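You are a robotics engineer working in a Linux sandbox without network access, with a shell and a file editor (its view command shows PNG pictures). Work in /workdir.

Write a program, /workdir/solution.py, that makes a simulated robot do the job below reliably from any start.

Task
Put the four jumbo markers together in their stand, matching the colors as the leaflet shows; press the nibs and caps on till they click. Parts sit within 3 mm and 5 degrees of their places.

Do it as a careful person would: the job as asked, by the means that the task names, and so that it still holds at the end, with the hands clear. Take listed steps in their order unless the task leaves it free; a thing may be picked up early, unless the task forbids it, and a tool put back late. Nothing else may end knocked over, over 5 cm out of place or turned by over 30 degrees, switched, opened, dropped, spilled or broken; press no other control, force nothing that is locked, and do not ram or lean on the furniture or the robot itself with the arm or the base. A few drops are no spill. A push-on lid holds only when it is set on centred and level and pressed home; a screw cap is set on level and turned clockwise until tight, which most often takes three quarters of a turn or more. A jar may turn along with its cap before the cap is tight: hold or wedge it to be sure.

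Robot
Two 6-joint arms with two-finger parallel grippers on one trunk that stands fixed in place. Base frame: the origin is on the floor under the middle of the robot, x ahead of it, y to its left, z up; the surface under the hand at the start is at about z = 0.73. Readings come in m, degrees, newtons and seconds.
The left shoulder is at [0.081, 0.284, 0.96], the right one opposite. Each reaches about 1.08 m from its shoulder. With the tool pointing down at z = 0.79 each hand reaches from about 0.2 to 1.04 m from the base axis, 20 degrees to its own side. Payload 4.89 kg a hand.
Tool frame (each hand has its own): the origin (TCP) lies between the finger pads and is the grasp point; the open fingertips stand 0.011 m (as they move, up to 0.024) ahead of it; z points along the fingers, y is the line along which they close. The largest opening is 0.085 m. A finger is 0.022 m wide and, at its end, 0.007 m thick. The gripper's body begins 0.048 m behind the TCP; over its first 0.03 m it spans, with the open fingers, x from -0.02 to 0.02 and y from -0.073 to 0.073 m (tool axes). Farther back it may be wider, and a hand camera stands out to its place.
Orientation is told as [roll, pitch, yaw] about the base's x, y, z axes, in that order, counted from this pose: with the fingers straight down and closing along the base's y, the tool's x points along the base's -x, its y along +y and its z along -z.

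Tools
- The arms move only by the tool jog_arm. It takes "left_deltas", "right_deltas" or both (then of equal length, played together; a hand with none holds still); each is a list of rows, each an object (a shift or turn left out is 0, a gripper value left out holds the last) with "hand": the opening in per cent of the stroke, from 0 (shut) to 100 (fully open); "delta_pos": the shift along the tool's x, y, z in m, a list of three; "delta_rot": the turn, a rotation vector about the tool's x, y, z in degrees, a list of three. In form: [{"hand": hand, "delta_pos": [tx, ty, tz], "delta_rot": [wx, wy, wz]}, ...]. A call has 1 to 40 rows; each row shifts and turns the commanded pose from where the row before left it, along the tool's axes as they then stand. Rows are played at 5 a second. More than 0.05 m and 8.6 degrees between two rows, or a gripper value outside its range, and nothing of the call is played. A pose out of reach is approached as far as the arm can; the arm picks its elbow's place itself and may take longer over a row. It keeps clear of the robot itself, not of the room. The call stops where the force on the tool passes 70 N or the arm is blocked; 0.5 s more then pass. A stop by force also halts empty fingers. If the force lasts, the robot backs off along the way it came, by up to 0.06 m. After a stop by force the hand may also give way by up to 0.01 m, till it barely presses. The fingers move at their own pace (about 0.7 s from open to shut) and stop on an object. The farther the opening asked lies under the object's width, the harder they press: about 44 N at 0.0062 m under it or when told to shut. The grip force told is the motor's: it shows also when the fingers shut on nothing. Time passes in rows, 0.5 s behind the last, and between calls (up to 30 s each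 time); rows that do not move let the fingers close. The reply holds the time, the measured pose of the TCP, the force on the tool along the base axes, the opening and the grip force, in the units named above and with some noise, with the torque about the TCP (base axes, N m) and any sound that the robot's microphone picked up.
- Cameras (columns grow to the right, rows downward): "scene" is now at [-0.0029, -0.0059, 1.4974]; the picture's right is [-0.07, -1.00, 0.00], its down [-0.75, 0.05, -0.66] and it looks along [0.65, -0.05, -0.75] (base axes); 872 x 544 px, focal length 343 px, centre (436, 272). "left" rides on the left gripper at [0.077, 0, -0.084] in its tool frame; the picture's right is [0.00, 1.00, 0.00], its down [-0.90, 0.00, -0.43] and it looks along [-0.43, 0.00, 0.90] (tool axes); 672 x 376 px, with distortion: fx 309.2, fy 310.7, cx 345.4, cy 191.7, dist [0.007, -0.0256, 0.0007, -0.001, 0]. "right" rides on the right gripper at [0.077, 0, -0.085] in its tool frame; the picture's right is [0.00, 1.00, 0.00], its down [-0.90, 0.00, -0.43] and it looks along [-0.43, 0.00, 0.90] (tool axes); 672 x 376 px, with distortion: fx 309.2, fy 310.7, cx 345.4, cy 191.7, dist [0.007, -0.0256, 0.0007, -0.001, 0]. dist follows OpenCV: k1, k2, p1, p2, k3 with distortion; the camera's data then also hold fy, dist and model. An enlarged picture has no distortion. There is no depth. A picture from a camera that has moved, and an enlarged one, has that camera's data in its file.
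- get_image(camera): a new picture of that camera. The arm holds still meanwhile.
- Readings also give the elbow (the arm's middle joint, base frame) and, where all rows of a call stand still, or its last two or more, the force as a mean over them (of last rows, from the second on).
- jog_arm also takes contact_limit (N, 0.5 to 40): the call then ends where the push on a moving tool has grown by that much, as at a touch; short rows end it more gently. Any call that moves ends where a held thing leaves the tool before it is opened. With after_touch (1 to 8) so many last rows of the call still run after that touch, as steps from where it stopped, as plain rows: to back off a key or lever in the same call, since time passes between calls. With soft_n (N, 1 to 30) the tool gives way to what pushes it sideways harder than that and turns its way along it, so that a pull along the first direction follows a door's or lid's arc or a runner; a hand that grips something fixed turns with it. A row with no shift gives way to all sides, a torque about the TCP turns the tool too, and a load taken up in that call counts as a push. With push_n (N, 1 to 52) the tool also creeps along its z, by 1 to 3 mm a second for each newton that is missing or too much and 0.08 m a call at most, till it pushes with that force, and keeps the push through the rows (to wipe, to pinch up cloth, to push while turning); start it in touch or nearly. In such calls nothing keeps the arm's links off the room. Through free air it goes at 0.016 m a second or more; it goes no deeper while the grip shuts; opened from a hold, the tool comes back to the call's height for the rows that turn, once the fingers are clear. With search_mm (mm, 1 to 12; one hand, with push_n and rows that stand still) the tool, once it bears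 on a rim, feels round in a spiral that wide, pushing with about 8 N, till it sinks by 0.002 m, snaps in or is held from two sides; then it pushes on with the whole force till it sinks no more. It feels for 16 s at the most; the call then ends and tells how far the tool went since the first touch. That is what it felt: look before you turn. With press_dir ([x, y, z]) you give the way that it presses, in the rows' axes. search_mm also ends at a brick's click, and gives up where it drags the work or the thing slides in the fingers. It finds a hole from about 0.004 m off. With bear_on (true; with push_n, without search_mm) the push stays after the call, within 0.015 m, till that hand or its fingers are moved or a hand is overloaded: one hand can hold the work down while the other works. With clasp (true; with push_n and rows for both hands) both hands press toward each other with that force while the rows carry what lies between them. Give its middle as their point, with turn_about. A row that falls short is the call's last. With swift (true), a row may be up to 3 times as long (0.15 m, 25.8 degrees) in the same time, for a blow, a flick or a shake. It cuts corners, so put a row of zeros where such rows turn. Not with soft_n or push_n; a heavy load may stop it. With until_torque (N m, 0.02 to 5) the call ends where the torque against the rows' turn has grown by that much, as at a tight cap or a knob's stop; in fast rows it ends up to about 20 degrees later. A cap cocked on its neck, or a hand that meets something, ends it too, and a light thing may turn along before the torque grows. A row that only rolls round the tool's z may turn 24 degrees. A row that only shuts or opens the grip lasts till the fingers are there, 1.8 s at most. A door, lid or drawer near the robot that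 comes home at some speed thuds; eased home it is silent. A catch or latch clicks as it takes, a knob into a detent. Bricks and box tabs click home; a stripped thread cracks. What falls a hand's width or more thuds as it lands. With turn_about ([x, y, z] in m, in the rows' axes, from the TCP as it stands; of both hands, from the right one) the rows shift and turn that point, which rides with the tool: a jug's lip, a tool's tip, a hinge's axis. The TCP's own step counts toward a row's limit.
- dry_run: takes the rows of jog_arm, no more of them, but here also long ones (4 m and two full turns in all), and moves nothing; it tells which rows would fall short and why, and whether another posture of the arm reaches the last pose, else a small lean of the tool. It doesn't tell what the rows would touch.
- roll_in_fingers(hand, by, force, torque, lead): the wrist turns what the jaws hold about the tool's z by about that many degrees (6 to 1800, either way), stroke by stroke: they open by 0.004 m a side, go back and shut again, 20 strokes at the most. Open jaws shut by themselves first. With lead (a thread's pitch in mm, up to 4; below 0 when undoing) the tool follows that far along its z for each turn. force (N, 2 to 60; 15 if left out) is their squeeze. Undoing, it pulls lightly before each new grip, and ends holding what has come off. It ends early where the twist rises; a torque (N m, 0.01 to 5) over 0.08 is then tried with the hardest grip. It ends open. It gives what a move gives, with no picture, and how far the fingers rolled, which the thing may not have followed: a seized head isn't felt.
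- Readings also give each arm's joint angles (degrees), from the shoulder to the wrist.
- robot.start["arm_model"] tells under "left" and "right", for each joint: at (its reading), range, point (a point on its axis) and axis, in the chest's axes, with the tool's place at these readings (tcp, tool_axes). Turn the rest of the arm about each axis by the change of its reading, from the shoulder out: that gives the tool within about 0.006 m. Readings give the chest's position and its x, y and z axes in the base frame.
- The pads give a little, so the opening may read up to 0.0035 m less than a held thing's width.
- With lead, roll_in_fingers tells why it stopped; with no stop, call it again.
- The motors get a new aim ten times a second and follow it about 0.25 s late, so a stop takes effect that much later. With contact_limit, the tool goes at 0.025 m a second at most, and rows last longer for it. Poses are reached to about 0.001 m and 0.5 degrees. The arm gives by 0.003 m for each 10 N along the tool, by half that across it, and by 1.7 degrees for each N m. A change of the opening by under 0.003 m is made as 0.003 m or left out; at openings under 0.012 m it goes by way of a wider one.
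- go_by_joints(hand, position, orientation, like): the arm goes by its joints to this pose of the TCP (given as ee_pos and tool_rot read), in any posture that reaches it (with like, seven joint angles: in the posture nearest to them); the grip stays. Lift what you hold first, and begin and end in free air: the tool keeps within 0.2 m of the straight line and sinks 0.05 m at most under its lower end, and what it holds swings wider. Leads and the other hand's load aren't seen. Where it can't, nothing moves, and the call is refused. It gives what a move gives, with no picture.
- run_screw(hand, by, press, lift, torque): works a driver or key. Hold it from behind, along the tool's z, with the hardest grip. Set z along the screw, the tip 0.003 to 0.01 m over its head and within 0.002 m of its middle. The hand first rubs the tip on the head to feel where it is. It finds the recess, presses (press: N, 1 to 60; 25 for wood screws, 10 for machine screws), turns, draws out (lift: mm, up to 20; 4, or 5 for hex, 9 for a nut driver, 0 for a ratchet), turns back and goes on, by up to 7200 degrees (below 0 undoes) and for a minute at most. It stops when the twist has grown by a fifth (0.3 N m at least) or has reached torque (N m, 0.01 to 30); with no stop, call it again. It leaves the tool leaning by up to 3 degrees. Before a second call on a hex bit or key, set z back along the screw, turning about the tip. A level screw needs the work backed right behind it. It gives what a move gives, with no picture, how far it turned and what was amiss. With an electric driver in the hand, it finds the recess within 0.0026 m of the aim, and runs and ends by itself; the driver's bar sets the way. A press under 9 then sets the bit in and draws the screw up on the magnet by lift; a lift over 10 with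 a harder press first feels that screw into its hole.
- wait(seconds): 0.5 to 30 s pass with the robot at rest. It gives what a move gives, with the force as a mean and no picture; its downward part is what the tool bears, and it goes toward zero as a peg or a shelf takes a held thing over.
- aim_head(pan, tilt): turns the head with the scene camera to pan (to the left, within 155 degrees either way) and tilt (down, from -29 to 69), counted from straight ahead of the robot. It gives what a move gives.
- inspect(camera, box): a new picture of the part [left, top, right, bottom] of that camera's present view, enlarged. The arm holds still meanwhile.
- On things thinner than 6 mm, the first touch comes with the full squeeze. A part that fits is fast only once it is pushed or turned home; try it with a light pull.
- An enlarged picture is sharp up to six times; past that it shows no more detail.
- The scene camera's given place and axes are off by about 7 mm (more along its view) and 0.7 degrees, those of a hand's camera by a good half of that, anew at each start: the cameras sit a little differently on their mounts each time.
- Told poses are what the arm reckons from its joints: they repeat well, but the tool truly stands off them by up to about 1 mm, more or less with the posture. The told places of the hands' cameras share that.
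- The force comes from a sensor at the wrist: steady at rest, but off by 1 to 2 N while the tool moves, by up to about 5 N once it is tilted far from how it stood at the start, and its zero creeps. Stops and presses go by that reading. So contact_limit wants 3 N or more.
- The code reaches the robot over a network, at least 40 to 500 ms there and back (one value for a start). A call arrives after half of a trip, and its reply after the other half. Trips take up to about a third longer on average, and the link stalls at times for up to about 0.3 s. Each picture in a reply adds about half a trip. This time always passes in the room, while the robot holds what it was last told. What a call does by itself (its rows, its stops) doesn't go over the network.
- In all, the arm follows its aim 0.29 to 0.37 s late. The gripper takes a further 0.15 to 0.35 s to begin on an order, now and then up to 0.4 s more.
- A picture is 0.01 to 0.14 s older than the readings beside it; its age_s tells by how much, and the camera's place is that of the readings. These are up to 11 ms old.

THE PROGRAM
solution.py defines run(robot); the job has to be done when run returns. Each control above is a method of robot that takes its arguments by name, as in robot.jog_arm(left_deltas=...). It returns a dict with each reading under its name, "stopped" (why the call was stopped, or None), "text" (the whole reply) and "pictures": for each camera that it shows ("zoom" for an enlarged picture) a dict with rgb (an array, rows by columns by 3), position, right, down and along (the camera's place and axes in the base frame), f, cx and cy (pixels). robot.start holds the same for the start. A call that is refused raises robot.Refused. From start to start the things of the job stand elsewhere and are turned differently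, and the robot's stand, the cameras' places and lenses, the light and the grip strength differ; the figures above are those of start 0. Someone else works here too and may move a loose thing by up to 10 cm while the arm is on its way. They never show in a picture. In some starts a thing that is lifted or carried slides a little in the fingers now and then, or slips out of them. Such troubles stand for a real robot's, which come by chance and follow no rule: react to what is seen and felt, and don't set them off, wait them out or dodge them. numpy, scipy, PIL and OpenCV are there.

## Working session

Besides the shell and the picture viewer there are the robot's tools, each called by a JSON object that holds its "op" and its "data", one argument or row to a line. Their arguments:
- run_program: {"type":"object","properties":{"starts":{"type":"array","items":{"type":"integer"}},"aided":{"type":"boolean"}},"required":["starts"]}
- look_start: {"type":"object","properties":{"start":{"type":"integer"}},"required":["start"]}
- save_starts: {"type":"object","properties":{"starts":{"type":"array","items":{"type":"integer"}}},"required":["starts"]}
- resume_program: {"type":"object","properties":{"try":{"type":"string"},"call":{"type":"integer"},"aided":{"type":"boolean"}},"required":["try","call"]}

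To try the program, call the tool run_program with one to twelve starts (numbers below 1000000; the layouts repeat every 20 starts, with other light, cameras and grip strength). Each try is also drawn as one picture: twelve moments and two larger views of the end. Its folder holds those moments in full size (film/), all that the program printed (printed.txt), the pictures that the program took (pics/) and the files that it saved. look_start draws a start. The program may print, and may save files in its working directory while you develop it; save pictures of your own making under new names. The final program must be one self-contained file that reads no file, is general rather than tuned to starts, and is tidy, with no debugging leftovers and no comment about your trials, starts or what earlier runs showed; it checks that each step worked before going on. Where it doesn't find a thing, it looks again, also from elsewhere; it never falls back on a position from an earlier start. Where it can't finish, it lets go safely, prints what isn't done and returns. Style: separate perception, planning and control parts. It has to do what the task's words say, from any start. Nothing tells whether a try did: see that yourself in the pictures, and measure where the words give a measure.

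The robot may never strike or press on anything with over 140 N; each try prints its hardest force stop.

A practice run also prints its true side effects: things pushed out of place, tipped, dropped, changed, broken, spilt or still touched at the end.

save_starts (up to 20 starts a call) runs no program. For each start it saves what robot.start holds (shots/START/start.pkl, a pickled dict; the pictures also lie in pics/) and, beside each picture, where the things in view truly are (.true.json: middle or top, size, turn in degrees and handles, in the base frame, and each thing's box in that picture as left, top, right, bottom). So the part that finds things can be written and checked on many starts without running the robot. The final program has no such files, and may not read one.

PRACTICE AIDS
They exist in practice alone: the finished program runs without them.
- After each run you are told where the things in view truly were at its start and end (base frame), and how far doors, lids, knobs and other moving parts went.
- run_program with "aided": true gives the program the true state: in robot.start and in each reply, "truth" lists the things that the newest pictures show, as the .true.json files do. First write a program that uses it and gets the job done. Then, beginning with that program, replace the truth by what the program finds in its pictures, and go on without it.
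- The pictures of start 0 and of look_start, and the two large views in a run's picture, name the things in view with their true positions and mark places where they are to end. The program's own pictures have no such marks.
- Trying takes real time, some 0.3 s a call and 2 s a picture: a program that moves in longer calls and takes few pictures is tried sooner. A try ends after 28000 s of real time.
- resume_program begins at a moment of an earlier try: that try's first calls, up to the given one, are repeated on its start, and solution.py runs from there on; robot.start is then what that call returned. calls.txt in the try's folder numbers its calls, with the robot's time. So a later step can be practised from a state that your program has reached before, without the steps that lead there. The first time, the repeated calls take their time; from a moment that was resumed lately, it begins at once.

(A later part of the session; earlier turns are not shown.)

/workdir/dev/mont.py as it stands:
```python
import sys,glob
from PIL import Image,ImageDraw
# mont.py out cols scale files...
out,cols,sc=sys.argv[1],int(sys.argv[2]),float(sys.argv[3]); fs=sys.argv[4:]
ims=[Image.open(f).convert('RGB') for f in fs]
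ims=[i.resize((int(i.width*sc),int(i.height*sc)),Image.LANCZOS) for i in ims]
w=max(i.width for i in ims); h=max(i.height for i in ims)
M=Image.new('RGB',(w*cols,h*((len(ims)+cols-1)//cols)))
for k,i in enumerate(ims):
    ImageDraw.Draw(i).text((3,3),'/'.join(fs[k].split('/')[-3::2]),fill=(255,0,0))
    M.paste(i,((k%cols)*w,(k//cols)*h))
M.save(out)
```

{"op": "run_program", "data": {
  "starts": [101],
  "aided": true
}}

```text
start 101: the program ran to its end; ended at 205 s after 153 calls; force stops 0; side effects: none; picture: runs/009_start101/film.png
truly, at the start (base frame, m): pink jumbo barrel middle [0.585, 0.128, 0.789], turned -90.0 degrees; pink ink core middle [0.585, -0.474, 0.791], turned -90.0 degrees; yellow jumbo barrel middle [0.585, 0.016, 0.789], turned -90.0 degrees; yellow ink core middle [0.585, -0.306, 0.791], turned -90.0 degrees; green jumbo barrel middle [0.585, 0.184, 0.789], turned -90.0 degrees; green ink core middle [0.585, -0.418, 0.791], turned -90.0 degrees; blue jumbo barrel middle [0.585, 0.072, 0.789], turned -90.0 degrees; blue ink core middle [0.585, -0.362, 0.791], turned -90.0 degrees; pink jumbo nib middle [0.494, 0.12, 0.757], turned -29.0 degrees; pink jumbo cap middle [0.385, -0.187, 0.757], turned -83.0 degrees; yellow jumbo nib middle [0.377, -0.022, 0.757], turned -77.0 degrees; yellow jumbo cap middle [0.55, -0.564, 0.74], turned 138.0 degrees; green jumbo nib middle [0.539, 0.224, 0.757], turned 123.0 degrees; green jumbo cap middle [0.619, -0.55, 0.74], turned 145.0 degrees; blue jumbo nib middle [0.628, 0.207, 0.757], turned 109.0 degrees; blue jumbo cap middle [0.457, -0.555, 0.74], turned 118.0 degrees
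truly, at the end (base frame, m): pink jumbo barrel middle [0.515, -0.061, 0.794], turned -90.0 degrees; pink ink core middle [0.516, -0.061, 0.804], turned -90.0 degrees; yellow jumbo barrel middle [0.515, -0.116, 0.794], turned -90.0 degrees; yellow ink core middle [0.515, -0.117, 0.804], turned -92.0 degrees; green jumbo barrel middle [0.515, -0.173, 0.794], turned -90.0 degrees; green ink core middle [0.515, -0.172, 0.804], turned -89.0 degrees; blue jumbo barrel middle [0.515, -0.229, 0.794], turned -90.0 degrees; blue ink core middle [0.515, -0.229, 0.804], turned -90.0 degrees; pink jumbo nib middle [0.495, 0.122, 0.757], turned 61.0 degrees; pink jumbo cap middle [0.388, -0.187, 0.757], turned 8.0 degrees; yellow jumbo nib middle [0.378, -0.021, 0.757], turned 13.0 degrees; yellow jumbo cap middle [0.55, -0.564, 0.74], turned 138.0 degrees; green jumbo nib middle [0.541, 0.225, 0.757], turned 34.0 degrees; green jumbo cap middle [0.619, -0.55, 0.74], turned 145.0 degrees; blue jumbo nib middle [0.63, 0.207, 0.757], turned 20.0 degrees; blue jumbo cap middle [0.457, -0.555, 0.74], turned 118.0 degrees
jumbo barrel 73.5 ([-0.0, -1.0, -33.0], 1) 0.0201 47.8 None []
hover green jumbo barrel 74.6 ([-0.0, -1.0, -32.0], 0) 0.0201 48.0 None []
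insert green jumbo barrel 78.3 ([-0.0, -0.0, -32.0], 1) 0.0201 47.8 stopped in row 9 (left hand): the force on the tool changed by as much as was asked; the commanded pose now lies on the row's line, as far along as the tool got ['stopped in row 9 (left hand): the force on the tool changed ']
moved [0. 0. 0.]
grip blue jumbo barrel 88.5 ([0.0, 0.0, -32.0], 0) 0.0201 47.3 None []
lift blue jumbo barrel 90.0 ([-0.0, 0.0, -33.0], 1) 0.0201 48.0 None []
carry blue jumbo barrel 92.3 ([0.0, -1.0, -33.0], 1) 0.0201 47.9 None []
hover blue jumbo barrel 93.4 ([0.0, -0.0, -33.0], 1) 0.0201 47.4 None []
insert blue jumbo barrel 97.1 ([-0.0, 0.0, -32.0], 1) 0.0201 47.7 stopped in row 9 (left hand): the force on the tool changed by as much as was asked; the commanded pose now lies on the row's line, as far along as the tool got ['stopped in row 9 (left hand): the force on the tool changed ']
moved [0. 0. 0.]
grip pink ink core 135.6 ([0.0, 0.0, -44.0], 0) 0.0105 47.6 None []
lift pink ink core 137.1 ([0.0, 0.0, -44.0], 0) 0.0105 48.0 None []
carry pink ink core 140.0 ([0.0, 0.0, -43.0], 0) 0.0105 48.0 None []
hover pink ink core 140.8 ([0.0, 0.0, -44.0], 0) 0.0105 47.5 None []
insert pink ink core 145.7 ([1.0, 0.0, -44.0], 0) 0.0105 47.8 None []
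moved [0. 0. 0.]
grip yellow ink core 155.5 ([0.0, 1.0, -44.0], 0) 0.0105 48.0 None []
lift yellow ink core 157.0 ([-0.0, 0.0, -44.0], 0) 0.0105 47.7 None []
carry yellow ink core 158.6 ([-0.0, 0.0, -44.0], 1) 0.0105 48.0 None []
hover yellow ink core 159.5 ([0.0, 0.0, -44.0], 0) 0.0105 47.5 None []
insert yellow ink core 164.4 ([0.0, -0.0, -44.0], 1) 0.0105 47.7 None []
moved [0. 0. 0.]
grip green ink core 174.7 ([0.0, 0.0, -44.0], 0) 0.0105 47.9 None []
lift green ink core 176.4 ([-0.0, 0.0, -43.0], 0) 0.0105 48.0 None []
carry green ink core 178.5 ([-1.0, 0.0, -44.0], 0) 0.0105 47.8 None []
hover green ink core 179.4 ([-0.0, 0.0, -43.0], 0) 0.0105 47.2 None []
insert green ink core 184.1 ([-0.0, 1.0, -44.0], 0) 0.0105 47.3 None []
moved [0. 0. 0.]
grip blue ink core 192.0 ([0.0, 0.0, -44.0], 0) 0.0105 47.3 None []
lift blue ink core 193.5 ([-0.0, 1.0, -44.0], 0) 0.0105 48.1 None []
carry blue ink core 194.9 ([-1.0, 1.0, -44.0], 0) 0.0105 47.8 None []
hover blue ink core 195.8 ([1.0, 0.0, -43.0], 0) 0.0105 47.6 None []
insert blue ink core 200.6 ([-0.0, -0.0, -44.0], 0) 0.0105 47.0 None []
```

```bash
cd /workdir && cat runs/009_start101/printed.txt | cut -c1-400 | head -40; ls runs/009_start101; ls -la --time-style=full-iso runs/009_start101/pics | awk '{print $7,$9}' | grep png | sed -n '1p;4p;10p;$p'
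```

```text
left hand would fall short: row 2 (row 2: the arm would meet the robot's body; short by 0.095 m and 11.0 degrees; no clear posture reaches the last pose from here; it does with the tool turned by [-15.0, 0.0, -26.0] degrees about the base axes) [('stopped', None), ('left hand would fall short', "row 2 (row 2: the arm would meet the robot's body; short by 0.095 m and 11.0 degrees; no clear posture 
every row is in reach
moved [0. 0. 0.]
grip pink jumbo barrel 36.8 ([-1.0, 0.0, -32.0], 1) 0.0201 47.4 None []
lift pink jumbo barrel 38.3 ([-1.0, -0.0, -33.0], 1) 0.0201 47.6 None []
carry pink jumbo barrel 40.0 ([-1.0, -1.0, -33.0], 1) 0.0201 47.6 None []
hover pink jumbo barrel 41.0 ([-1.0, 0.0, -33.0], 1) 0.0201 48.1 None []
insert pink jumbo barrel 44.9 ([-1.0, 0.0, -32.0], 0) 0.0201 47.3 stopped in row 9 (left hand): the force on the tool changed by as much as was asked; the commanded pose now lies on the row's line, as far along as the tool got ['stopped in row 9 (left hand): the force on the tool changed ']
moved [0. 0. 0.]
grip yellow jumbo barrel 52.8 ([-1.0, -1.0, -32.0], 0) 0.0201 47.8 None []
lift yellow jumbo barrel 54.2 ([-0.0, 0.0, -32.0], 0) 0.0201 47.7 None []
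carry yellow jumbo barrel 55.8 ([-0.0, -1.0, -33.0], 1) 0.0201 48.1 None []
hover yellow jumbo barrel 56.9 ([-0.0, -0.0, -32.0], 0) 0.0201 48.0 None []
insert yellow jumbo barrel 60.4 ([-1.0, 0.0, -32.0], 0) 0.0201 47.7 stopped in row 8 (left hand): the force on the tool changed by as much as was asked; the commanded pose now lies on the row's line, as far along as the tool got ['stopped in row 8 (left hand): the force on the tool changed ']
moved [0. 0. 0.]
grip green jumbo barrel 69.5 ([-0.0, 0.0, -32.0], 1) 0.0201 47.8 None []
lift green jumbo barrel 71.0 ([-0.0, 0.0, -32.0], 0) 0.0201 47.7 None []
carry green jumbo barrel 73.5 ([-0.0, -1.0, -33.0], 1) 0.0201 47.8 None []
hover green jumbo barrel 74.6 ([-0.0, -1.0, -32.0], 0) 0.0201 48.0 None []
insert green jumbo barrel 78.3 ([-0.0, -0.0, -32.0], 1) 0.0201 47.8 stopped in row 9 (left hand): the force on the tool changed by as much as was asked; the commanded pose now lies on the row's line, as far along as the tool got ['stopped in row 9 (left hand): the force on the tool changed ']
moved [0. 0. 0.]
grip blue jumbo barrel 88.5 ([0.0, 0.0, -32.0], 0) 0.0201 47.3 None []
lift blue jumbo barrel 90.0 ([-0.0, 0.0, -33.0], 1) 0.0201 48.0 None []
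carry blue jumbo barrel 92.3 ([0.0, -1.0, -33.0], 1) 0.0201 47.9 None []
hover blue jumbo barrel 93.4 ([0.0, -0.0, -33.0], 1) 0.0201 47.4 None []
insert blue jumbo barrel 97.1 ([-0.0, 0.0, -32.0], 1) 0.0201 47.7 stopped in row 9 (left hand): the force on the tool changed by as much as was asked; the commanded pose now lies on the row's line, as far along as the tool got ['stopped in row 9 (left hand): the force on the tool changed ']
moved [0. 0. 0.]
grip pink ink core 135.6 ([0.0, 0.0, -44.0], 0) 0.0105 47.6 None []
lift pink ink core 137.1 ([0.0, 0.0, -44.0], 0) 0.0105 48.0 None []
carry pink ink core 140.0 ([0.0, 0.0, -43.0], 0) 0.0105 48.0 None []
hover pink ink core 140.8 ([0.0, 0.0, -44.0], 0) 0.0105 47.5 None []
insert pink ink core 145.7 ([1.0, 0.0, -44.0], 0) 0.0105 47.8 None []
moved [0. 0. 0.]
grip yellow ink core 155.5 ([0.0, 1.0, -44.0], 0) 0.0105 48.0 None []
lift yellow ink core 157.0 ([-0.0, 0.0, -44.0], 0) 0.0105 47.7 None []
carry yellow ink core 158.6 ([-0.0, 0.0, -44.0], 1) 0.0105 48.0 None []
hover yellow ink core 159.5 ([0.0, 0.0, -44.0], 0) 0.0105 47.5 None []
insert yellow ink core 164.4 ([0.0, -0.0, -44.0], 1) 0.0105 47.7 None []
moved [0. 0. 0.]
grip green ink core 174.7 ([0.0, 0.0, -44.0], 0) 0.0105 47.9 None []
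calls.txt
d_blue_barrel_C.png
d_blue_barrel_H.png
d_blue_barrel_V.png
d_blue_cap_A.png
d_blue_cap_B.png
d_blue_core_C.png
d_blue_core_H.png
d_blue_core_V.png
d_blue_nib_A.png
d_blue_nib_B.png
d_green_barrel_C.png
d_green_barrel_H.png
d_green_core_C.png
d_green_core_H.png
d_left_cal0.png
d_left_cal1.png
d_left_cal2.png
d_left_cal3.png
d_pink_barrel_C.png
d_pink_barrel_H.png
d_pink_core_C.png
d_pink_core_H.png
d_right_cal0.png
d_right_cal1.png
d_right_cal2.png
d_right_cal3.png
d_scene.png
d_tile0.png
d_tile1.png
d_yellow_barrel_C.png
d_yellow_barrel_H.png
d_yellow_barrel_V.png
d_yellow_cap_A.png
d_yellow_cap_B.png
d_yellow_core_C.png
d_yellow_core_H.png
d_yellow_core_V.png
d_yellow_nib_A.png
d_yellow_nib_B.png
film
film.png
meta.json
pics
printed.txt
solution.py
00:00:00.000000000 000_left.png
00:00:00.000000000 003_scene.png
00:00:00.000000000 017_zoom.png
00:00:00.000000000 180_zoom.png
```

{"op": "run_program", "data": {
  "starts": [103,107,112,114],
  "aided": true
}}

```text
start 103: the program ran to its end; ended at 217 s after 153 calls; force stops 0; side effects: none; picture: runs/010_start103/film.png
truly, at the start (base frame, m): pink jumbo barrel middle [0.535, 0.278, 0.789], turned -90.0 degrees; pink ink core middle [0.535, -0.324, 0.791], turned -90.0 degrees; yellow jumbo barrel middle [0.535, 0.166, 0.789], turned -90.0 degrees; yellow ink core middle [0.535, -0.156, 0.791], turned -90.0 degrees; green jumbo barrel middle [0.535, 0.334, 0.789], turned -90.0 degrees; green ink core middle [0.535, -0.268, 0.791], turned -90.0 degrees; blue jumbo barrel middle [0.535, 0.222, 0.789], turned -90.0 degrees; blue ink core middle [0.535, -0.212, 0.791], turned -90.0 degrees; pink jumbo nib middle [0.367, 0.24, 0.757], turned 99.0 degrees; pink jumbo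 cap middle [0.389, 0.113, 0.757], turned 139.0 degrees; yellow jumbo nib middle [0.463, -0.156, 0.757], turned 86.0 degrees; yellow jumbo cap middle [0.583, -0.231, 0.757], turned -113.0 degrees; green jumbo nib middle [0.576, 0.318, 0.757], turned -88.0 degrees; green jumbo cap middle [0.498, -0.353, 0.757], turned -44.0 degrees; blue jumbo nib middle [0.419, 0.436, 0.74], turned 34.0 degrees; blue jumbo cap middle [0.489, -0.396, 0.74], turned 123.0 degrees
truly, at the end (base frame, m): pink jumbo barrel middle [0.465, 0.089, 0.794], turned -90.0 degrees; pink ink core middle [0.466, 0.089, 0.804], turned -90.0 degrees; yellow jumbo barrel middle [0.465, 0.033, 0.794], turned -90.0 degrees; yellow ink core middle [0.465, 0.033, 0.804], turned -89.0 degrees; green jumbo barrel middle [0.464, -0.023, 0.794], turned -90.0 degrees; green ink core middle [0.464, -0.023, 0.804], turned -89.0 degrees; blue jumbo barrel middle [0.464, -0.079, 0.794], turned -90.0 degrees; blue ink core middle [0.465, -0.079, 0.804], turned -90.0 degrees; pink jumbo nib middle [0.368, 0.24, 0.757], turned 10.0 degrees; pink jumbo cap middle [0.39, 0.114, 0.757], turned 51.0 degrees; yellow jumbo nib middle [0.465, -0.156, 0.757], turned -4.0 degrees; yellow jumbo cap middle [0.585, -0.232, 0.757], turned -24.0 degrees; green jumbo nib middle [0.578, 0.318, 0.757], turned 1.0 degrees; green jumbo cap middle [0.499, -0.352, 0.757], turned 45.0 degrees; blue jumbo nib middle [0.419, 0.436, 0.74], turned 34.0 degrees; blue jumbo cap middle [0.489, -0.396, 0.74], turned 123.0 degrees
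 green jumbo barrel 79.7 ([0.0, 0.0, -32.0], 0) 0.02 46.8 None []
hover green jumbo barrel 80.9 ([-0.0, -1.0, -32.0], 0) 0.02 46.3 None []
insert green jumbo barrel 85.1 ([-1.0, 0.0, -32.0], 0) 0.02 46.6 stopped in row 9 (left hand): the force on the tool changed by as much as was asked; the commanded pose now lies on the row's line, as far along as the tool got ['stopped in row 9 (left hand): the force on the tool changed ']
moved [0. 0. 0.]
grip blue jumbo barrel 94.9 ([-0.0, -0.0, -32.0], 0) 0.02 46.5 None []
lift blue jumbo barrel 96.5 ([-1.0, 0.0, -33.0], 0) 0.02 46.5 None []
carry blue jumbo barrel 99.0 ([-1.0, 0.0, -33.0], 0) 0.02 46.9 None []
hover blue jumbo barrel 100.4 ([0.0, -0.0, -33.0], 0) 0.02 46.9 None []
insert blue jumbo barrel 104.5 ([-1.0, -0.0, -32.0], 0) 0.02 46.6 stopped in row 9 (left hand): the force on the tool changed by as much as was asked; the commanded pose now lies on the row's line, as far along as the tool got ['stopped in row 9 (left hand): the force on the tool changed ']
moved [0. 0. 0.]
grip pink ink core 141.7 ([0.0, 0.0, -44.0], 0) 0.0104 46.5 None []
lift pink ink core 143.4 ([1.0, 0.0, -44.0], 1) 0.0104 46.8 None []
carry pink ink core 146.4 ([0.0, 0.0, -44.0], 0) 0.0104 46.7 None []
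hover pink ink core 147.4 ([-1.0, -0.0, -44.0], 0) 0.0104 47.5 None []
insert pink ink core 152.7 ([0.0, -0.0, -44.0], 0) 0.0104 46.5 None []
moved [0. 0. 0.]
grip yellow ink core 162.1 ([1.0, 0.0, -44.0], 0) 0.0104 46.9 None []
lift yellow ink core 164.0 ([1.0, 0.0, -43.0], 0) 0.0104 46.2 None []
carry yellow ink core 166.0 ([1.0, -1.0, -43.0], 0) 0.0104 47.1 None []
hover yellow ink core 167.0 ([0.0, 1.0, -44.0], 1) 0.0104 46.9 None []
insert yellow ink core 172.3 ([1.0, 0.0, -44.0], 0) 0.0104 46.8 None []
moved [0. 0. 0.]
grip green ink core 182.3 ([-0.0, 0.0, -44.0], 0) 0.0104 47.2 None []
lift green ink core 183.9 ([-1.0, 0.0, -44.0], 0) 0.0104 46.3 None []
carry green ink core 186.2 ([-1.0, -0.0, -44.0], 0) 0.0104 46.8 None []
hover green ink core 187.3 ([-1.0, 0.0, -44.0], 0) 0.0104 47.0 None []
insert green ink core 192.6 ([-1.0, 1.0, -44.0], 0) 0.0104 47.0 None []
moved [0. 0. 0.]
grip blue ink core 201.6 ([-0.0, -0.0, -44.0], 0) 0.0104 46.9 None []
lift blue ink core 203.2 ([-0.0, 0.0, -44.0], 0) 0.0104 47.2 None []
carry blue ink core 204.9 ([-1.0, 0.0, -44.0], 1) 0.0104 47.0 None []
hover blue ink core 205.9 ([-1.0, -1.0, -45.0], 0) 0.0104 47.1 None []
insert blue ink core 211.2 ([-0.0, -0.0, -44.0], 0) 0.0104 46.6 None []

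start 107: the program ran to its end; ended at 234 s after 155 calls; force stops 0; side effects: none; picture: runs/010_start107/film.png
truly, at the start (base frame, m): pink jumbo barrel middle [0.685, 0.328, 0.789], turned -90.0 degrees; pink ink core middle [0.685, -0.274, 0.791], turned -90.0 degrees; yellow jumbo barrel middle [0.685, 0.216, 0.789], turned -90.0 degrees; yellow ink core middle [0.685, -0.106, 0.791], turned -90.0 degrees; green jumbo barrel middle [0.685, 0.384, 0.789], turned -90.0 degrees; green ink core middle [0.685, -0.218, 0.791], turned -90.0 degrees; blue jumbo barrel middle [0.685, 0.272, 0.789], turned -90.0 degrees; blue ink core middle [0.685, -0.162, 0.791], turned -90.0 degrees; pink jumbo nib middle [0.644, 0.377, 0.757], turned 88.0 degrees; pink jumbo cap middle [0.514, 0.179, 0.757], turned 159.0 degrees; yellow jumbo nib middle [0.469, 0.352, 0.757], turned 7.0 degrees; yellow jumbo cap middle [0.494, -0.269, 0.757], turned -56.0 degrees; green jumbo nib middle [0.538, 0.463, 0.74], turned 119.0 degrees; green jumbo cap middle [0.622, -0.235, 0.757], turned 72.0 degrees; blue jumbo nib middle [0.533, 0.286, 0.757], turned 40.0 degrees; blue jumbo cap middle [0.701, -0.371, 0.74], turned 113.0 degrees
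truly, at the end (base frame, m): pink jumbo barrel middle [0.614, 0.139, 0.794], turned -90.0 degrees; pink ink core middle [0.614, 0.139, 0.804], turned -87.0 degrees; yellow jumbo barrel middle [0.615, 0.083, 0.794], turned -85.0 degrees; yellow ink core middle [0.615, 0.083, 0.804], turned -90.0 degrees; green jumbo barrel middle [0.615, 0.026, 0.794], turned -90.0 degrees; green ink core middle [0.615, 0.026, 0.804], turned -93.0 degrees; blue jumbo barrel middle [0.616, -0.029, 0.794], turned -90.0 degrees; blue ink core middle [0.616, -0.029, 0.804], turned -91.0 degrees; pink jumbo nib middle [0.646, 0.377, 0.757], turned -2.0 degrees; pink jumbo cap middle [0.514, 0.181, 0.757], turned 70.0 degrees; yellow jumbo nib middle [0.468, 0.354, 0.757], turned 97.0 degrees; yellow jumbo cap middle [0.495, -0.268, 0.757], turned 32.0 degrees; green jumbo nib middle [0.538, 0.463, 0.74], turned 119.0 degrees; green jumbo cap middle [0.624, -0.235, 0.757], turned -16.0 degrees; blue jumbo nib middle [0.534, 0.285, 0.757], turned -49.0 degrees; blue jumbo cap middle [0.701, -0.371, 0.74], turned 113.0 degrees
 the row's line, as far along as the tool got ['stopped in row 5 (left hand): the force on the tool changed ']
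search green jumbo barrel 105.3 ([0.0, 0.0, -31.0], 0) 0.0201 34.3 stopped in row 3 (left hand): it sank and bears again, or is held from two sides; the commanded pose is now the measured one ['the left tool went since the first touch: [-0.0006, -0.0009,', 'stopped in row 3 (left hand): it sank and bears again, or is']
moved [0. 0. 0.]
grip blue jumbo barrel 115.8 ([1.0, 1.0, -32.0], 0) 0.0201 34.9 None []
lift blue jumbo barrel 117.3 ([1.0, 0.0, -32.0], 1) 0.0201 34.8 None []
carry blue jumbo barrel 119.7 ([1.0, 1.0, -32.0], 1) 0.0201 35.4 None []
hover blue jumbo barrel 120.8 ([1.0, 0.0, -32.0], 1) 0.0201 34.4 None []
insert blue jumbo barrel 124.7 ([1.0, 0.0, -31.0], 1) 0.0201 34.8 stopped in row 9 (left hand): the force on the tool changed by as much as was asked; the commanded pose now lies on the row's line, as far along as the tool got ['stopped in row 9 (left hand): the force on the tool changed ']
moved [0. 0. 0.]
grip pink ink core 162.2 ([-0.0, 0.0, -44.0], 1) 0.0105 34.7 None []
lift pink ink core 163.7 ([-1.0, 0.0, -45.0], 0) 0.0105 35.1 None []
carry pink ink core 167.5 ([-0.0, 1.0, -45.0], 0) 0.0105 35.2 None []
hover pink ink core 169.3 ([-1.0, 0.0, -44.0], 0) 0.0105 34.6 None []
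insert pink ink core 174.3 ([-1.0, 0.0, -45.0], 0) 0.0105 34.6 None []
moved [0. 0. 0.]
grip yellow ink core 182.8 ([0.0, 0.0, -44.0], 0) 0.0105 34.8 None []
lift yellow ink core 184.3 ([0.0, 0.0, -44.0], 0) 0.0105 34.8 None []
carry yellow ink core 186.1 ([-0.0, 0.0, -43.0], 0) 0.0105 34.3 None []
hover yellow ink core 187.0 ([-0.0, 1.0, -44.0], 0) 0.0105 34.8 None []
insert yellow ink core 192.0 ([0.0, 0.0, -44.0], 0) 0.0105 34.9 None []
moved [0. 0. 0.]
grip green ink core 201.0 ([0.0, -0.0, -43.0], 1) 0.0105 34.7 None []
lift green ink core 202.6 ([0.0, -0.0, -44.0], 1) 0.0105 34.7 None []
carry green ink core 204.7 ([0.0, 0.0, -43.0], 0) 0.0105 34.7 None []
hover green ink core 205.6 ([0.0, 1.0, -44.0], 0) 0.0105 34.7 None []
insert green ink core 210.7 ([0.0, 0.0, -44.0], 1) 0.0105 34.7 None []
moved [0. 0. 0.]
grip blue ink core 219.3 ([0.0, 0.0, -43.0], 0) 0.0105 34.1 None []
lift blue ink core 220.9 ([1.0, -0.0, -43.0], 0) 0.0105 35.3 None []
carry blue ink core 222.5 ([0.0, 1.0, -44.0], 0) 0.0105 34.8 None []
hover blue ink core 223.4 ([1.0, 0.0, -43.0], 0) 0.0105 34.8 None []
insert blue ink core 228.5 ([0.0, 1.0, -43.0], 0) 0.0105 34.4 None []

start 112: the program ran to its end; ended at 246 s after 154 calls; force stops 0; side effects: none; picture: runs/010_start112/film.png
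truly, at the start (base frame, m): pink jumbo barrel middle [0.535, 0.228, 0.789], turned -90.0 degrees; pink ink core middle [0.535, -0.374, 0.791], turned -90.0 degrees; yellow jumbo barrel middle [0.535, 0.116, 0.789], turned -90.0 degrees; yellow ink core middle [0.535, -0.206, 0.791], turned -90.0 degrees; green jumbo barrel middle [0.535, 0.284, 0.789], turned -90.0 degrees; green ink core middle [0.535, -0.318, 0.791], turned -90.0 degrees; blue jumbo barrel middle [0.535, 0.172, 0.789], turned -90.0 degrees; blue ink core middle [0.535, -0.262, 0.791], turned -90.0 degrees; pink jumbo nib middle [0.375, 0.321, 0.757], turned -24.0 degrees; pink jumbo cap middle [0.351, -0.021, 0.757], turned 109.0 degrees; yellow jumbo nib middle [0.358, -0.202, 0.757], turned -142.0 degrees; yellow jumbo cap middle [0.446, -0.344, 0.757], turned 27.0 degrees; green jumbo nib middle [0.49, 0.317, 0.757], turned -44.0 degrees; green jumbo cap middle [0.582, -0.344, 0.757], turned 59.0 degrees; blue jumbo nib middle [0.634, 0.257, 0.74], turned -11.0 degrees; blue jumbo cap middle [0.537, -0.441, 0.74], turned 132.0 degrees
truly, at the end (base frame, m): pink jumbo barrel middle [0.465, 0.039, 0.794], turned -91.0 degrees; pink ink core middle [0.466, 0.039, 0.804], turned -87.0 degrees; yellow jumbo barrel middle [0.465, -0.017, 0.794], turned -90.0 degrees; yellow ink core middle [0.464, -0.018, 0.804], turned -96.0 degrees; green jumbo barrel middle [0.464, -0.073, 0.794], turned -90.0 degrees; green ink core middle [0.464, -0.073, 0.804], turned -90.0 degrees; blue jumbo barrel middle [0.465, -0.129, 0.794], turned -90.0 degrees; blue ink core middle [0.464, -0.128, 0.804], turned -90.0 degrees; pink jumbo nib middle [0.376, 0.322, 0.757], turned 65.0 degrees; pink jumbo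 cap middle [0.352, -0.02, 0.757], turned 29.0 degrees; yellow jumbo nib middle [0.359, -0.203, 0.757], turned -53.0 degrees; yellow jumbo cap middle [0.447, -0.345, 0.757], turned -62.0 degrees; green jumbo nib middle [0.492, 0.318, 0.757], turned 46.0 degrees; green jumbo cap middle [0.584, -0.345, 0.757], turned -27.0 degrees; blue jumbo nib middle [0.634, 0.257, 0.74], turned -11.0 degrees; blue jumbo cap middle [0.537, -0.441, 0.74], turned 132.0 degrees
-1.0, -0.0, -33.0], 1) 0.0201 44.6 None []
carry blue jumbo barrel 105.2 ([0.0, 0.0, -32.0], 1) 0.0201 44.8 None []
hover blue jumbo barrel 107.3 ([-0.0, -0.0, -32.0], 1) 0.0201 44.7 None []
insert blue jumbo barrel 111.6 ([-1.0, 0.0, -32.0], 1) 0.0201 44.9 stopped in row 9 (left hand): the force on the tool changed by as much as was asked; the commanded pose now lies on the row's line, as far along as the tool got ['stopped in row 9 (left hand): the force on the tool changed ']
moved [0. 0. 0.]
grip pink ink core 153.6 ([-0.0, 0.0, -44.0], 0) 0.0105 44.8 None []
lift pink ink core 155.3 ([-0.0, 0.0, -44.0], 1) 0.0105 44.6 None []
carry pink ink core 158.4 ([-0.0, 0.0, -44.0], 0) 0.0105 44.7 None []
hover pink ink core 159.4 ([-0.0, -0.0, -44.0], 0) 0.0105 44.7 None []
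insert pink ink core 164.8 ([0.0, -0.0, -44.0], 0) 0.0105 45.1 None []
moved [0. 0. 0.]
grip yellow ink core 175.1 ([1.0, -1.0, -44.0], 0) 0.0105 45.6 None []
lift yellow ink core 176.8 ([1.0, 1.0, -44.0], 1) 0.0105 44.6 None []
carry yellow ink core 178.8 ([1.0, -0.0, -44.0], 0) 0.0105 45.0 None []
hover yellow ink core 179.8 ([0.0, 0.0, -43.0], 0) 0.0105 44.8 None []
insert yellow ink core 183.0 ([1.0, -0.0, -44.0], 0) 0.0105 44.8 stopped in row 5 (right hand): the force on the tool changed by as much as was asked; the commanded pose now lies on the row's line, as far along as the tool got ['stopped in row 5 (right hand): the force on the tool changed']
search yellow ink core 199.1 ([1.0, -1.0, -43.0], 1) 0.0105 44.5 stopped in row 3 (right hand): it sank and bears again, or is held from two sides; the commanded pose is now the measured one ['the right tool went since the first touch: [-0.0004, 0.0001,', 'stopped in row 3 (right hand): it sank and bears again, or i']
moved [0. 0. 0.]
grip green ink core 209.3 ([-0.0, 1.0, -44.0], 0) 0.0105 44.3 None []
lift green ink core 210.9 ([0.0, -0.0, -45.0], 0) 0.0105 44.6 None []
carry green ink core 213.9 ([0.0, -1.0, -45.0], 0) 0.0105 45.0 None []
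hover green ink core 215.0 ([-0.0, 0.0, -45.0], 0) 0.0105 44.2 None []
insert green ink core 220.4 ([1.0, -0.0, -44.0], 0) 0.0105 44.8 None []
moved [0. 0. 0.]
grip blue ink core 230.6 ([0.0, 0.0, -44.0], 0) 0.0105 44.7 None []
lift blue ink core 232.3 ([0.0, 0.0, -45.0], 0) 0.0105 45.0 None []
carry blue ink core 233.9 ([-0.0, -1.0, -44.0], 0) 0.0105 44.7 None []
hover blue ink core 234.9 ([1.0, 0.0, -44.0], 0) 0.0105 45.5 None []
insert blue ink core 240.4 ([-0.0, -1.0, -44.0], 0) 0.0105 44.8 None []

start 114: the program ran to its end; ended at 205 s after 153 calls; force stops 0; side effects: none; picture: runs/010_start114/film.png
truly, at the start (base frame, m): pink jumbo barrel middle [0.735, 0.178, 0.789], turned -90.0 degrees; pink ink core middle [0.735, -0.424, 0.791], turned -90.0 degrees; yellow jumbo barrel middle [0.735, 0.066, 0.789], turned -90.0 degrees; yellow ink core middle [0.735, -0.256, 0.791], turned -90.0 degrees; green jumbo barrel middle [0.735, 0.234, 0.789], turned -90.0 degrees; green ink core middle [0.735, -0.368, 0.791], turned -90.0 degrees; blue jumbo barrel middle [0.735, 0.122, 0.789], turned -90.0 degrees; blue ink core middle [0.735, -0.312, 0.791], turned -90.0 degrees; pink jumbo nib middle [0.554, 0.11, 0.757], turned 19.0 degrees; pink jumbo cap middle [0.579, -0.24, 0.757], turned 9.0 degrees; yellow jumbo nib middle [0.521, 0.248, 0.757], turned 13.0 degrees; yellow jumbo cap middle [0.549, -0.416, 0.757], turned 25.0 degrees; green jumbo nib middle [0.825, 0.183, 0.74], turned -81.0 degrees; green jumbo cap middle [0.682, -0.4, 0.757], turned 90.0 degrees; blue jumbo nib middle [0.656, 0.316, 0.74], turned 93.0 degrees; blue jumbo cap middle [0.52, -0.459, 0.757], turned 32.0 degrees
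truly, at the end (base frame, m): pink jumbo barrel middle [0.665, -0.011, 0.794], turned -90.0 degrees; pink ink core middle [0.665, -0.01, 0.804], turned -90.0 degrees; yellow jumbo barrel middle [0.665, -0.067, 0.794], turned -90.0 degrees; yellow ink core middle [0.665, -0.068, 0.804], turned -93.0 degrees; green jumbo barrel middle [0.665, -0.123, 0.794], turned -90.0 degrees; green ink core middle [0.664, -0.122, 0.804], turned -90.0 degrees; blue jumbo barrel middle [0.665, -0.178, 0.794], turned -90.0 degrees; blue ink core middle [0.665, -0.178, 0.804], turned -79.0 degrees; pink jumbo nib middle [0.554, 0.112, 0.757], turned 96.0 degrees; pink jumbo cap middle [0.582, -0.239, 0.757], turned 15.0 degrees; yellow jumbo nib middle [0.52, 0.249, 0.757], turned 101.0 degrees; yellow jumbo cap middle [0.55, -0.415, 0.757], turned 30.0 degrees; green jumbo nib middle [0.825, 0.183, 0.74], turned -81.0 degrees; green jumbo cap middle [0.682, -0.398, 0.757], turned 79.0 degrees; blue jumbo nib middle [0.656, 0.316, 0.74], turned 93.0 degrees; blue jumbo cap middle [0.522, -0.458, 0.757], turned 27.0 degrees

carry green jumbo barrel 75.9 ([-0.0, 0.0, -32.0], 1) 0.0201 35.8 None []
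hover green jumbo barrel 78.0 ([0.0, 0.0, -33.0], 1) 0.0201 36.2 None []
insert green jumbo barrel 81.7 ([0.0, 0.0, -32.0], 0) 0.0201 35.7 stopped in row 9 (left hand): the force on the tool changed by as much as was asked; the commanded pose now lies on the row's line, as far along as the tool got ['stopped in row 9 (left hand): the force on the tool changed ']
moved [0. 0. 0.]
grip blue jumbo barrel 90.7 ([-0.0, 1.0, -32.0], 0) 0.0201 36.2 None []
lift blue jumbo barrel 92.2 ([-0.0, 1.0, -33.0], 1) 0.0201 36.0 None []
carry blue jumbo barrel 94.7 ([-0.0, 0.0, -33.0], 1) 0.0201 35.6 None []
hover blue jumbo barrel 95.8 ([1.0, 0.0, -33.0], 1) 0.0201 35.8 None []
insert blue jumbo barrel 99.6 ([-0.0, 1.0, -32.0], 1) 0.0201 35.9 stopped in row 9 (left hand): the force on the tool changed by as much as was asked; the commanded pose now lies on the row's line, as far along as the tool got ['stopped in row 9 (left hand): the force on the tool changed ']
moved [0. 0. 0.]
grip pink ink core 135.2 ([0.0, 0.0, -44.0], 1) 0.0105 35.2 None []
lift pink ink core 136.8 ([0.0, 1.0, -44.0], 0) 0.0105 35.6 None []
carry pink ink core 139.7 ([0.0, 1.0, -44.0], 0) 0.0105 35.9 None []
hover pink ink core 140.6 ([-0.0, 0.0, -44.0], 0) 0.0105 35.8 None []
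insert pink ink core 145.6 ([0.0, 1.0, -44.0], 0) 0.0105 36.2 None []
moved [0. 0. 0.]
grip yellow ink core 154.1 ([0.0, 0.0, -43.0], 0) 0.0105 35.8 None []
lift yellow ink core 155.7 ([1.0, 0.0, -43.0], 0) 0.0105 35.9 None []
carry yellow ink core 157.4 ([0.0, 1.0, -43.0], 0) 0.0105 36.4 None []
hover yellow ink core 158.3 ([1.0, 1.0, -44.0], 0) 0.0105 36.4 None []
insert yellow ink core 163.3 ([1.0, 0.0, -43.0], 0) 0.0105 36.3 None []
moved [0. 0. 0.]
grip green ink core 172.3 ([-0.0, 0.0, -44.0], 0) 0.0105 35.7 None []
lift green ink core 173.8 ([0.0, 1.0, -45.0], 0) 0.0105 35.7 None []
carry green ink core 176.0 ([-0.0, 1.0, -44.0], 0) 0.0105 35.9 None []
hover green ink core 176.9 ([0.0, 0.0, -45.0], 0) 0.0105 36.1 None []
insert green ink core 181.8 ([0.0, 1.0, -44.0], 0) 0.0105 35.5 None []
moved [0. 0. 0.]
grip blue ink core 190.2 ([0.0, 1.0, -44.0], 0) 0.0105 35.9 None []
lift blue ink core 191.7 ([0.0, 1.0, -44.0], 0) 0.0105 36.0 None []
carry blue ink core 193.2 ([0.0, 1.0, -44.0], 0) 0.0105 35.5 None []
hover blue ink core 194.2 ([0.0, 1.0, -44.0], 0) 0.0105 35.9 None []
insert blue ink core 199.1 ([0.0, 0.0, -44.0], 0) 0.0105 35.7 None []
```

```bash
cd /workdir
python dev/mont.py /tmp/m.png 2 0.9 runs/009_start101/d_scene.png runs/010_start103/d_scene.png runs/010_start107/d_scene.png runs/010_start114/d_scene.png; grep -h -E "moved" runs/010*/printed.txt | sort | uniq -c;  grep -h -E "^(lift|carry|hover)" runs/010*/printed.txt runs/009*/printed.txt| awk '{print $1,$3,$4,$6,$7,$8,$9}' | sed 's/-0.0/0.0/g' | awk '{print $2,$6,$7}' | sort | uniq -c
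```

```text
     32 moved [0. 0. 0.]
     13 ink -43.0], 0)
     31 ink -44.0], 0)
      7 ink -44.0], 1)
      9 ink -45.0], 0)
     13 jumbo -32.0], 0)
     15 jumbo -32.0], 1)
     11 jumbo -33.0], 0)
     19 jumbo -33.0], 1)
      1 jumbo -34.0], 0)
      1 jumbo -34.0], 1)
```

View /tmp/m.png

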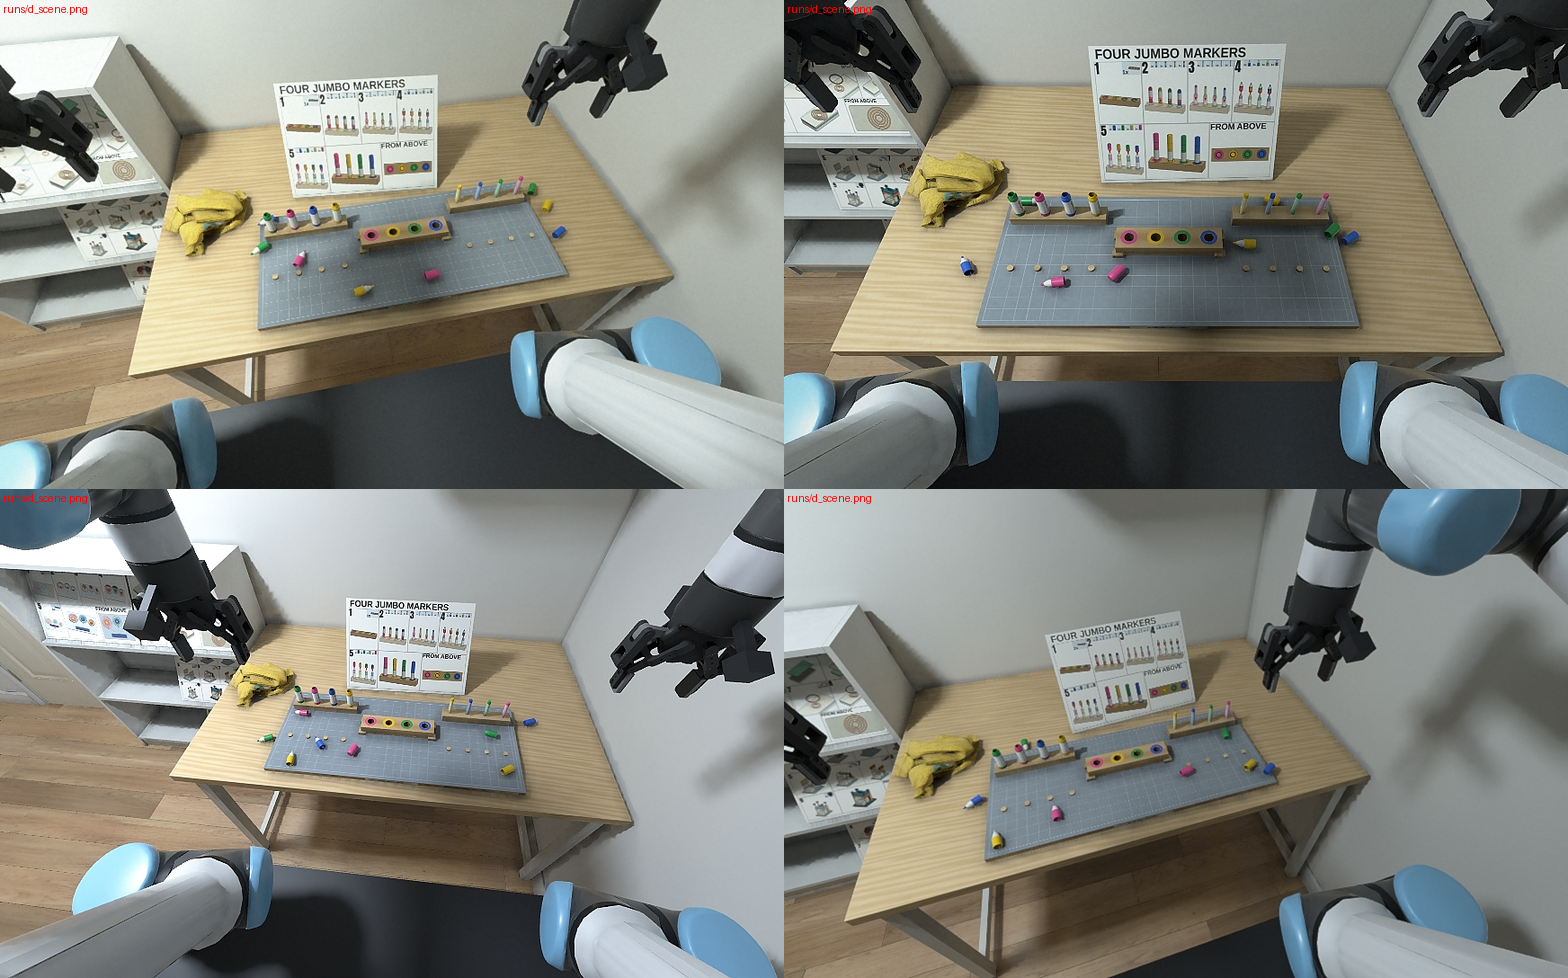

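```bash
cd /workdir && d=runs/010_start107; python dev/mont.py /tmp/m.png 3 0.75 $d/d_left_cal{0,1,2,3}.png $d/d_right_cal{0,1}.png $d/d_{yellow,blue}_nib_A.png $d/d_yellow_nib_B.png $d/d_{yellow,blue}_cap_A.png $d/d_blue_cap_B.png; python dev/mont.py /tmp/m2.png 3 0.75 $d/d_yellow_barrel_{C,H,V}.png $d/d_blue_barrel_{C,H,V}.png $d/d_yellow_core_{C,H,V}.png $d/d_blue_core_{C,H,V}.png
```

```text
(no output)
```

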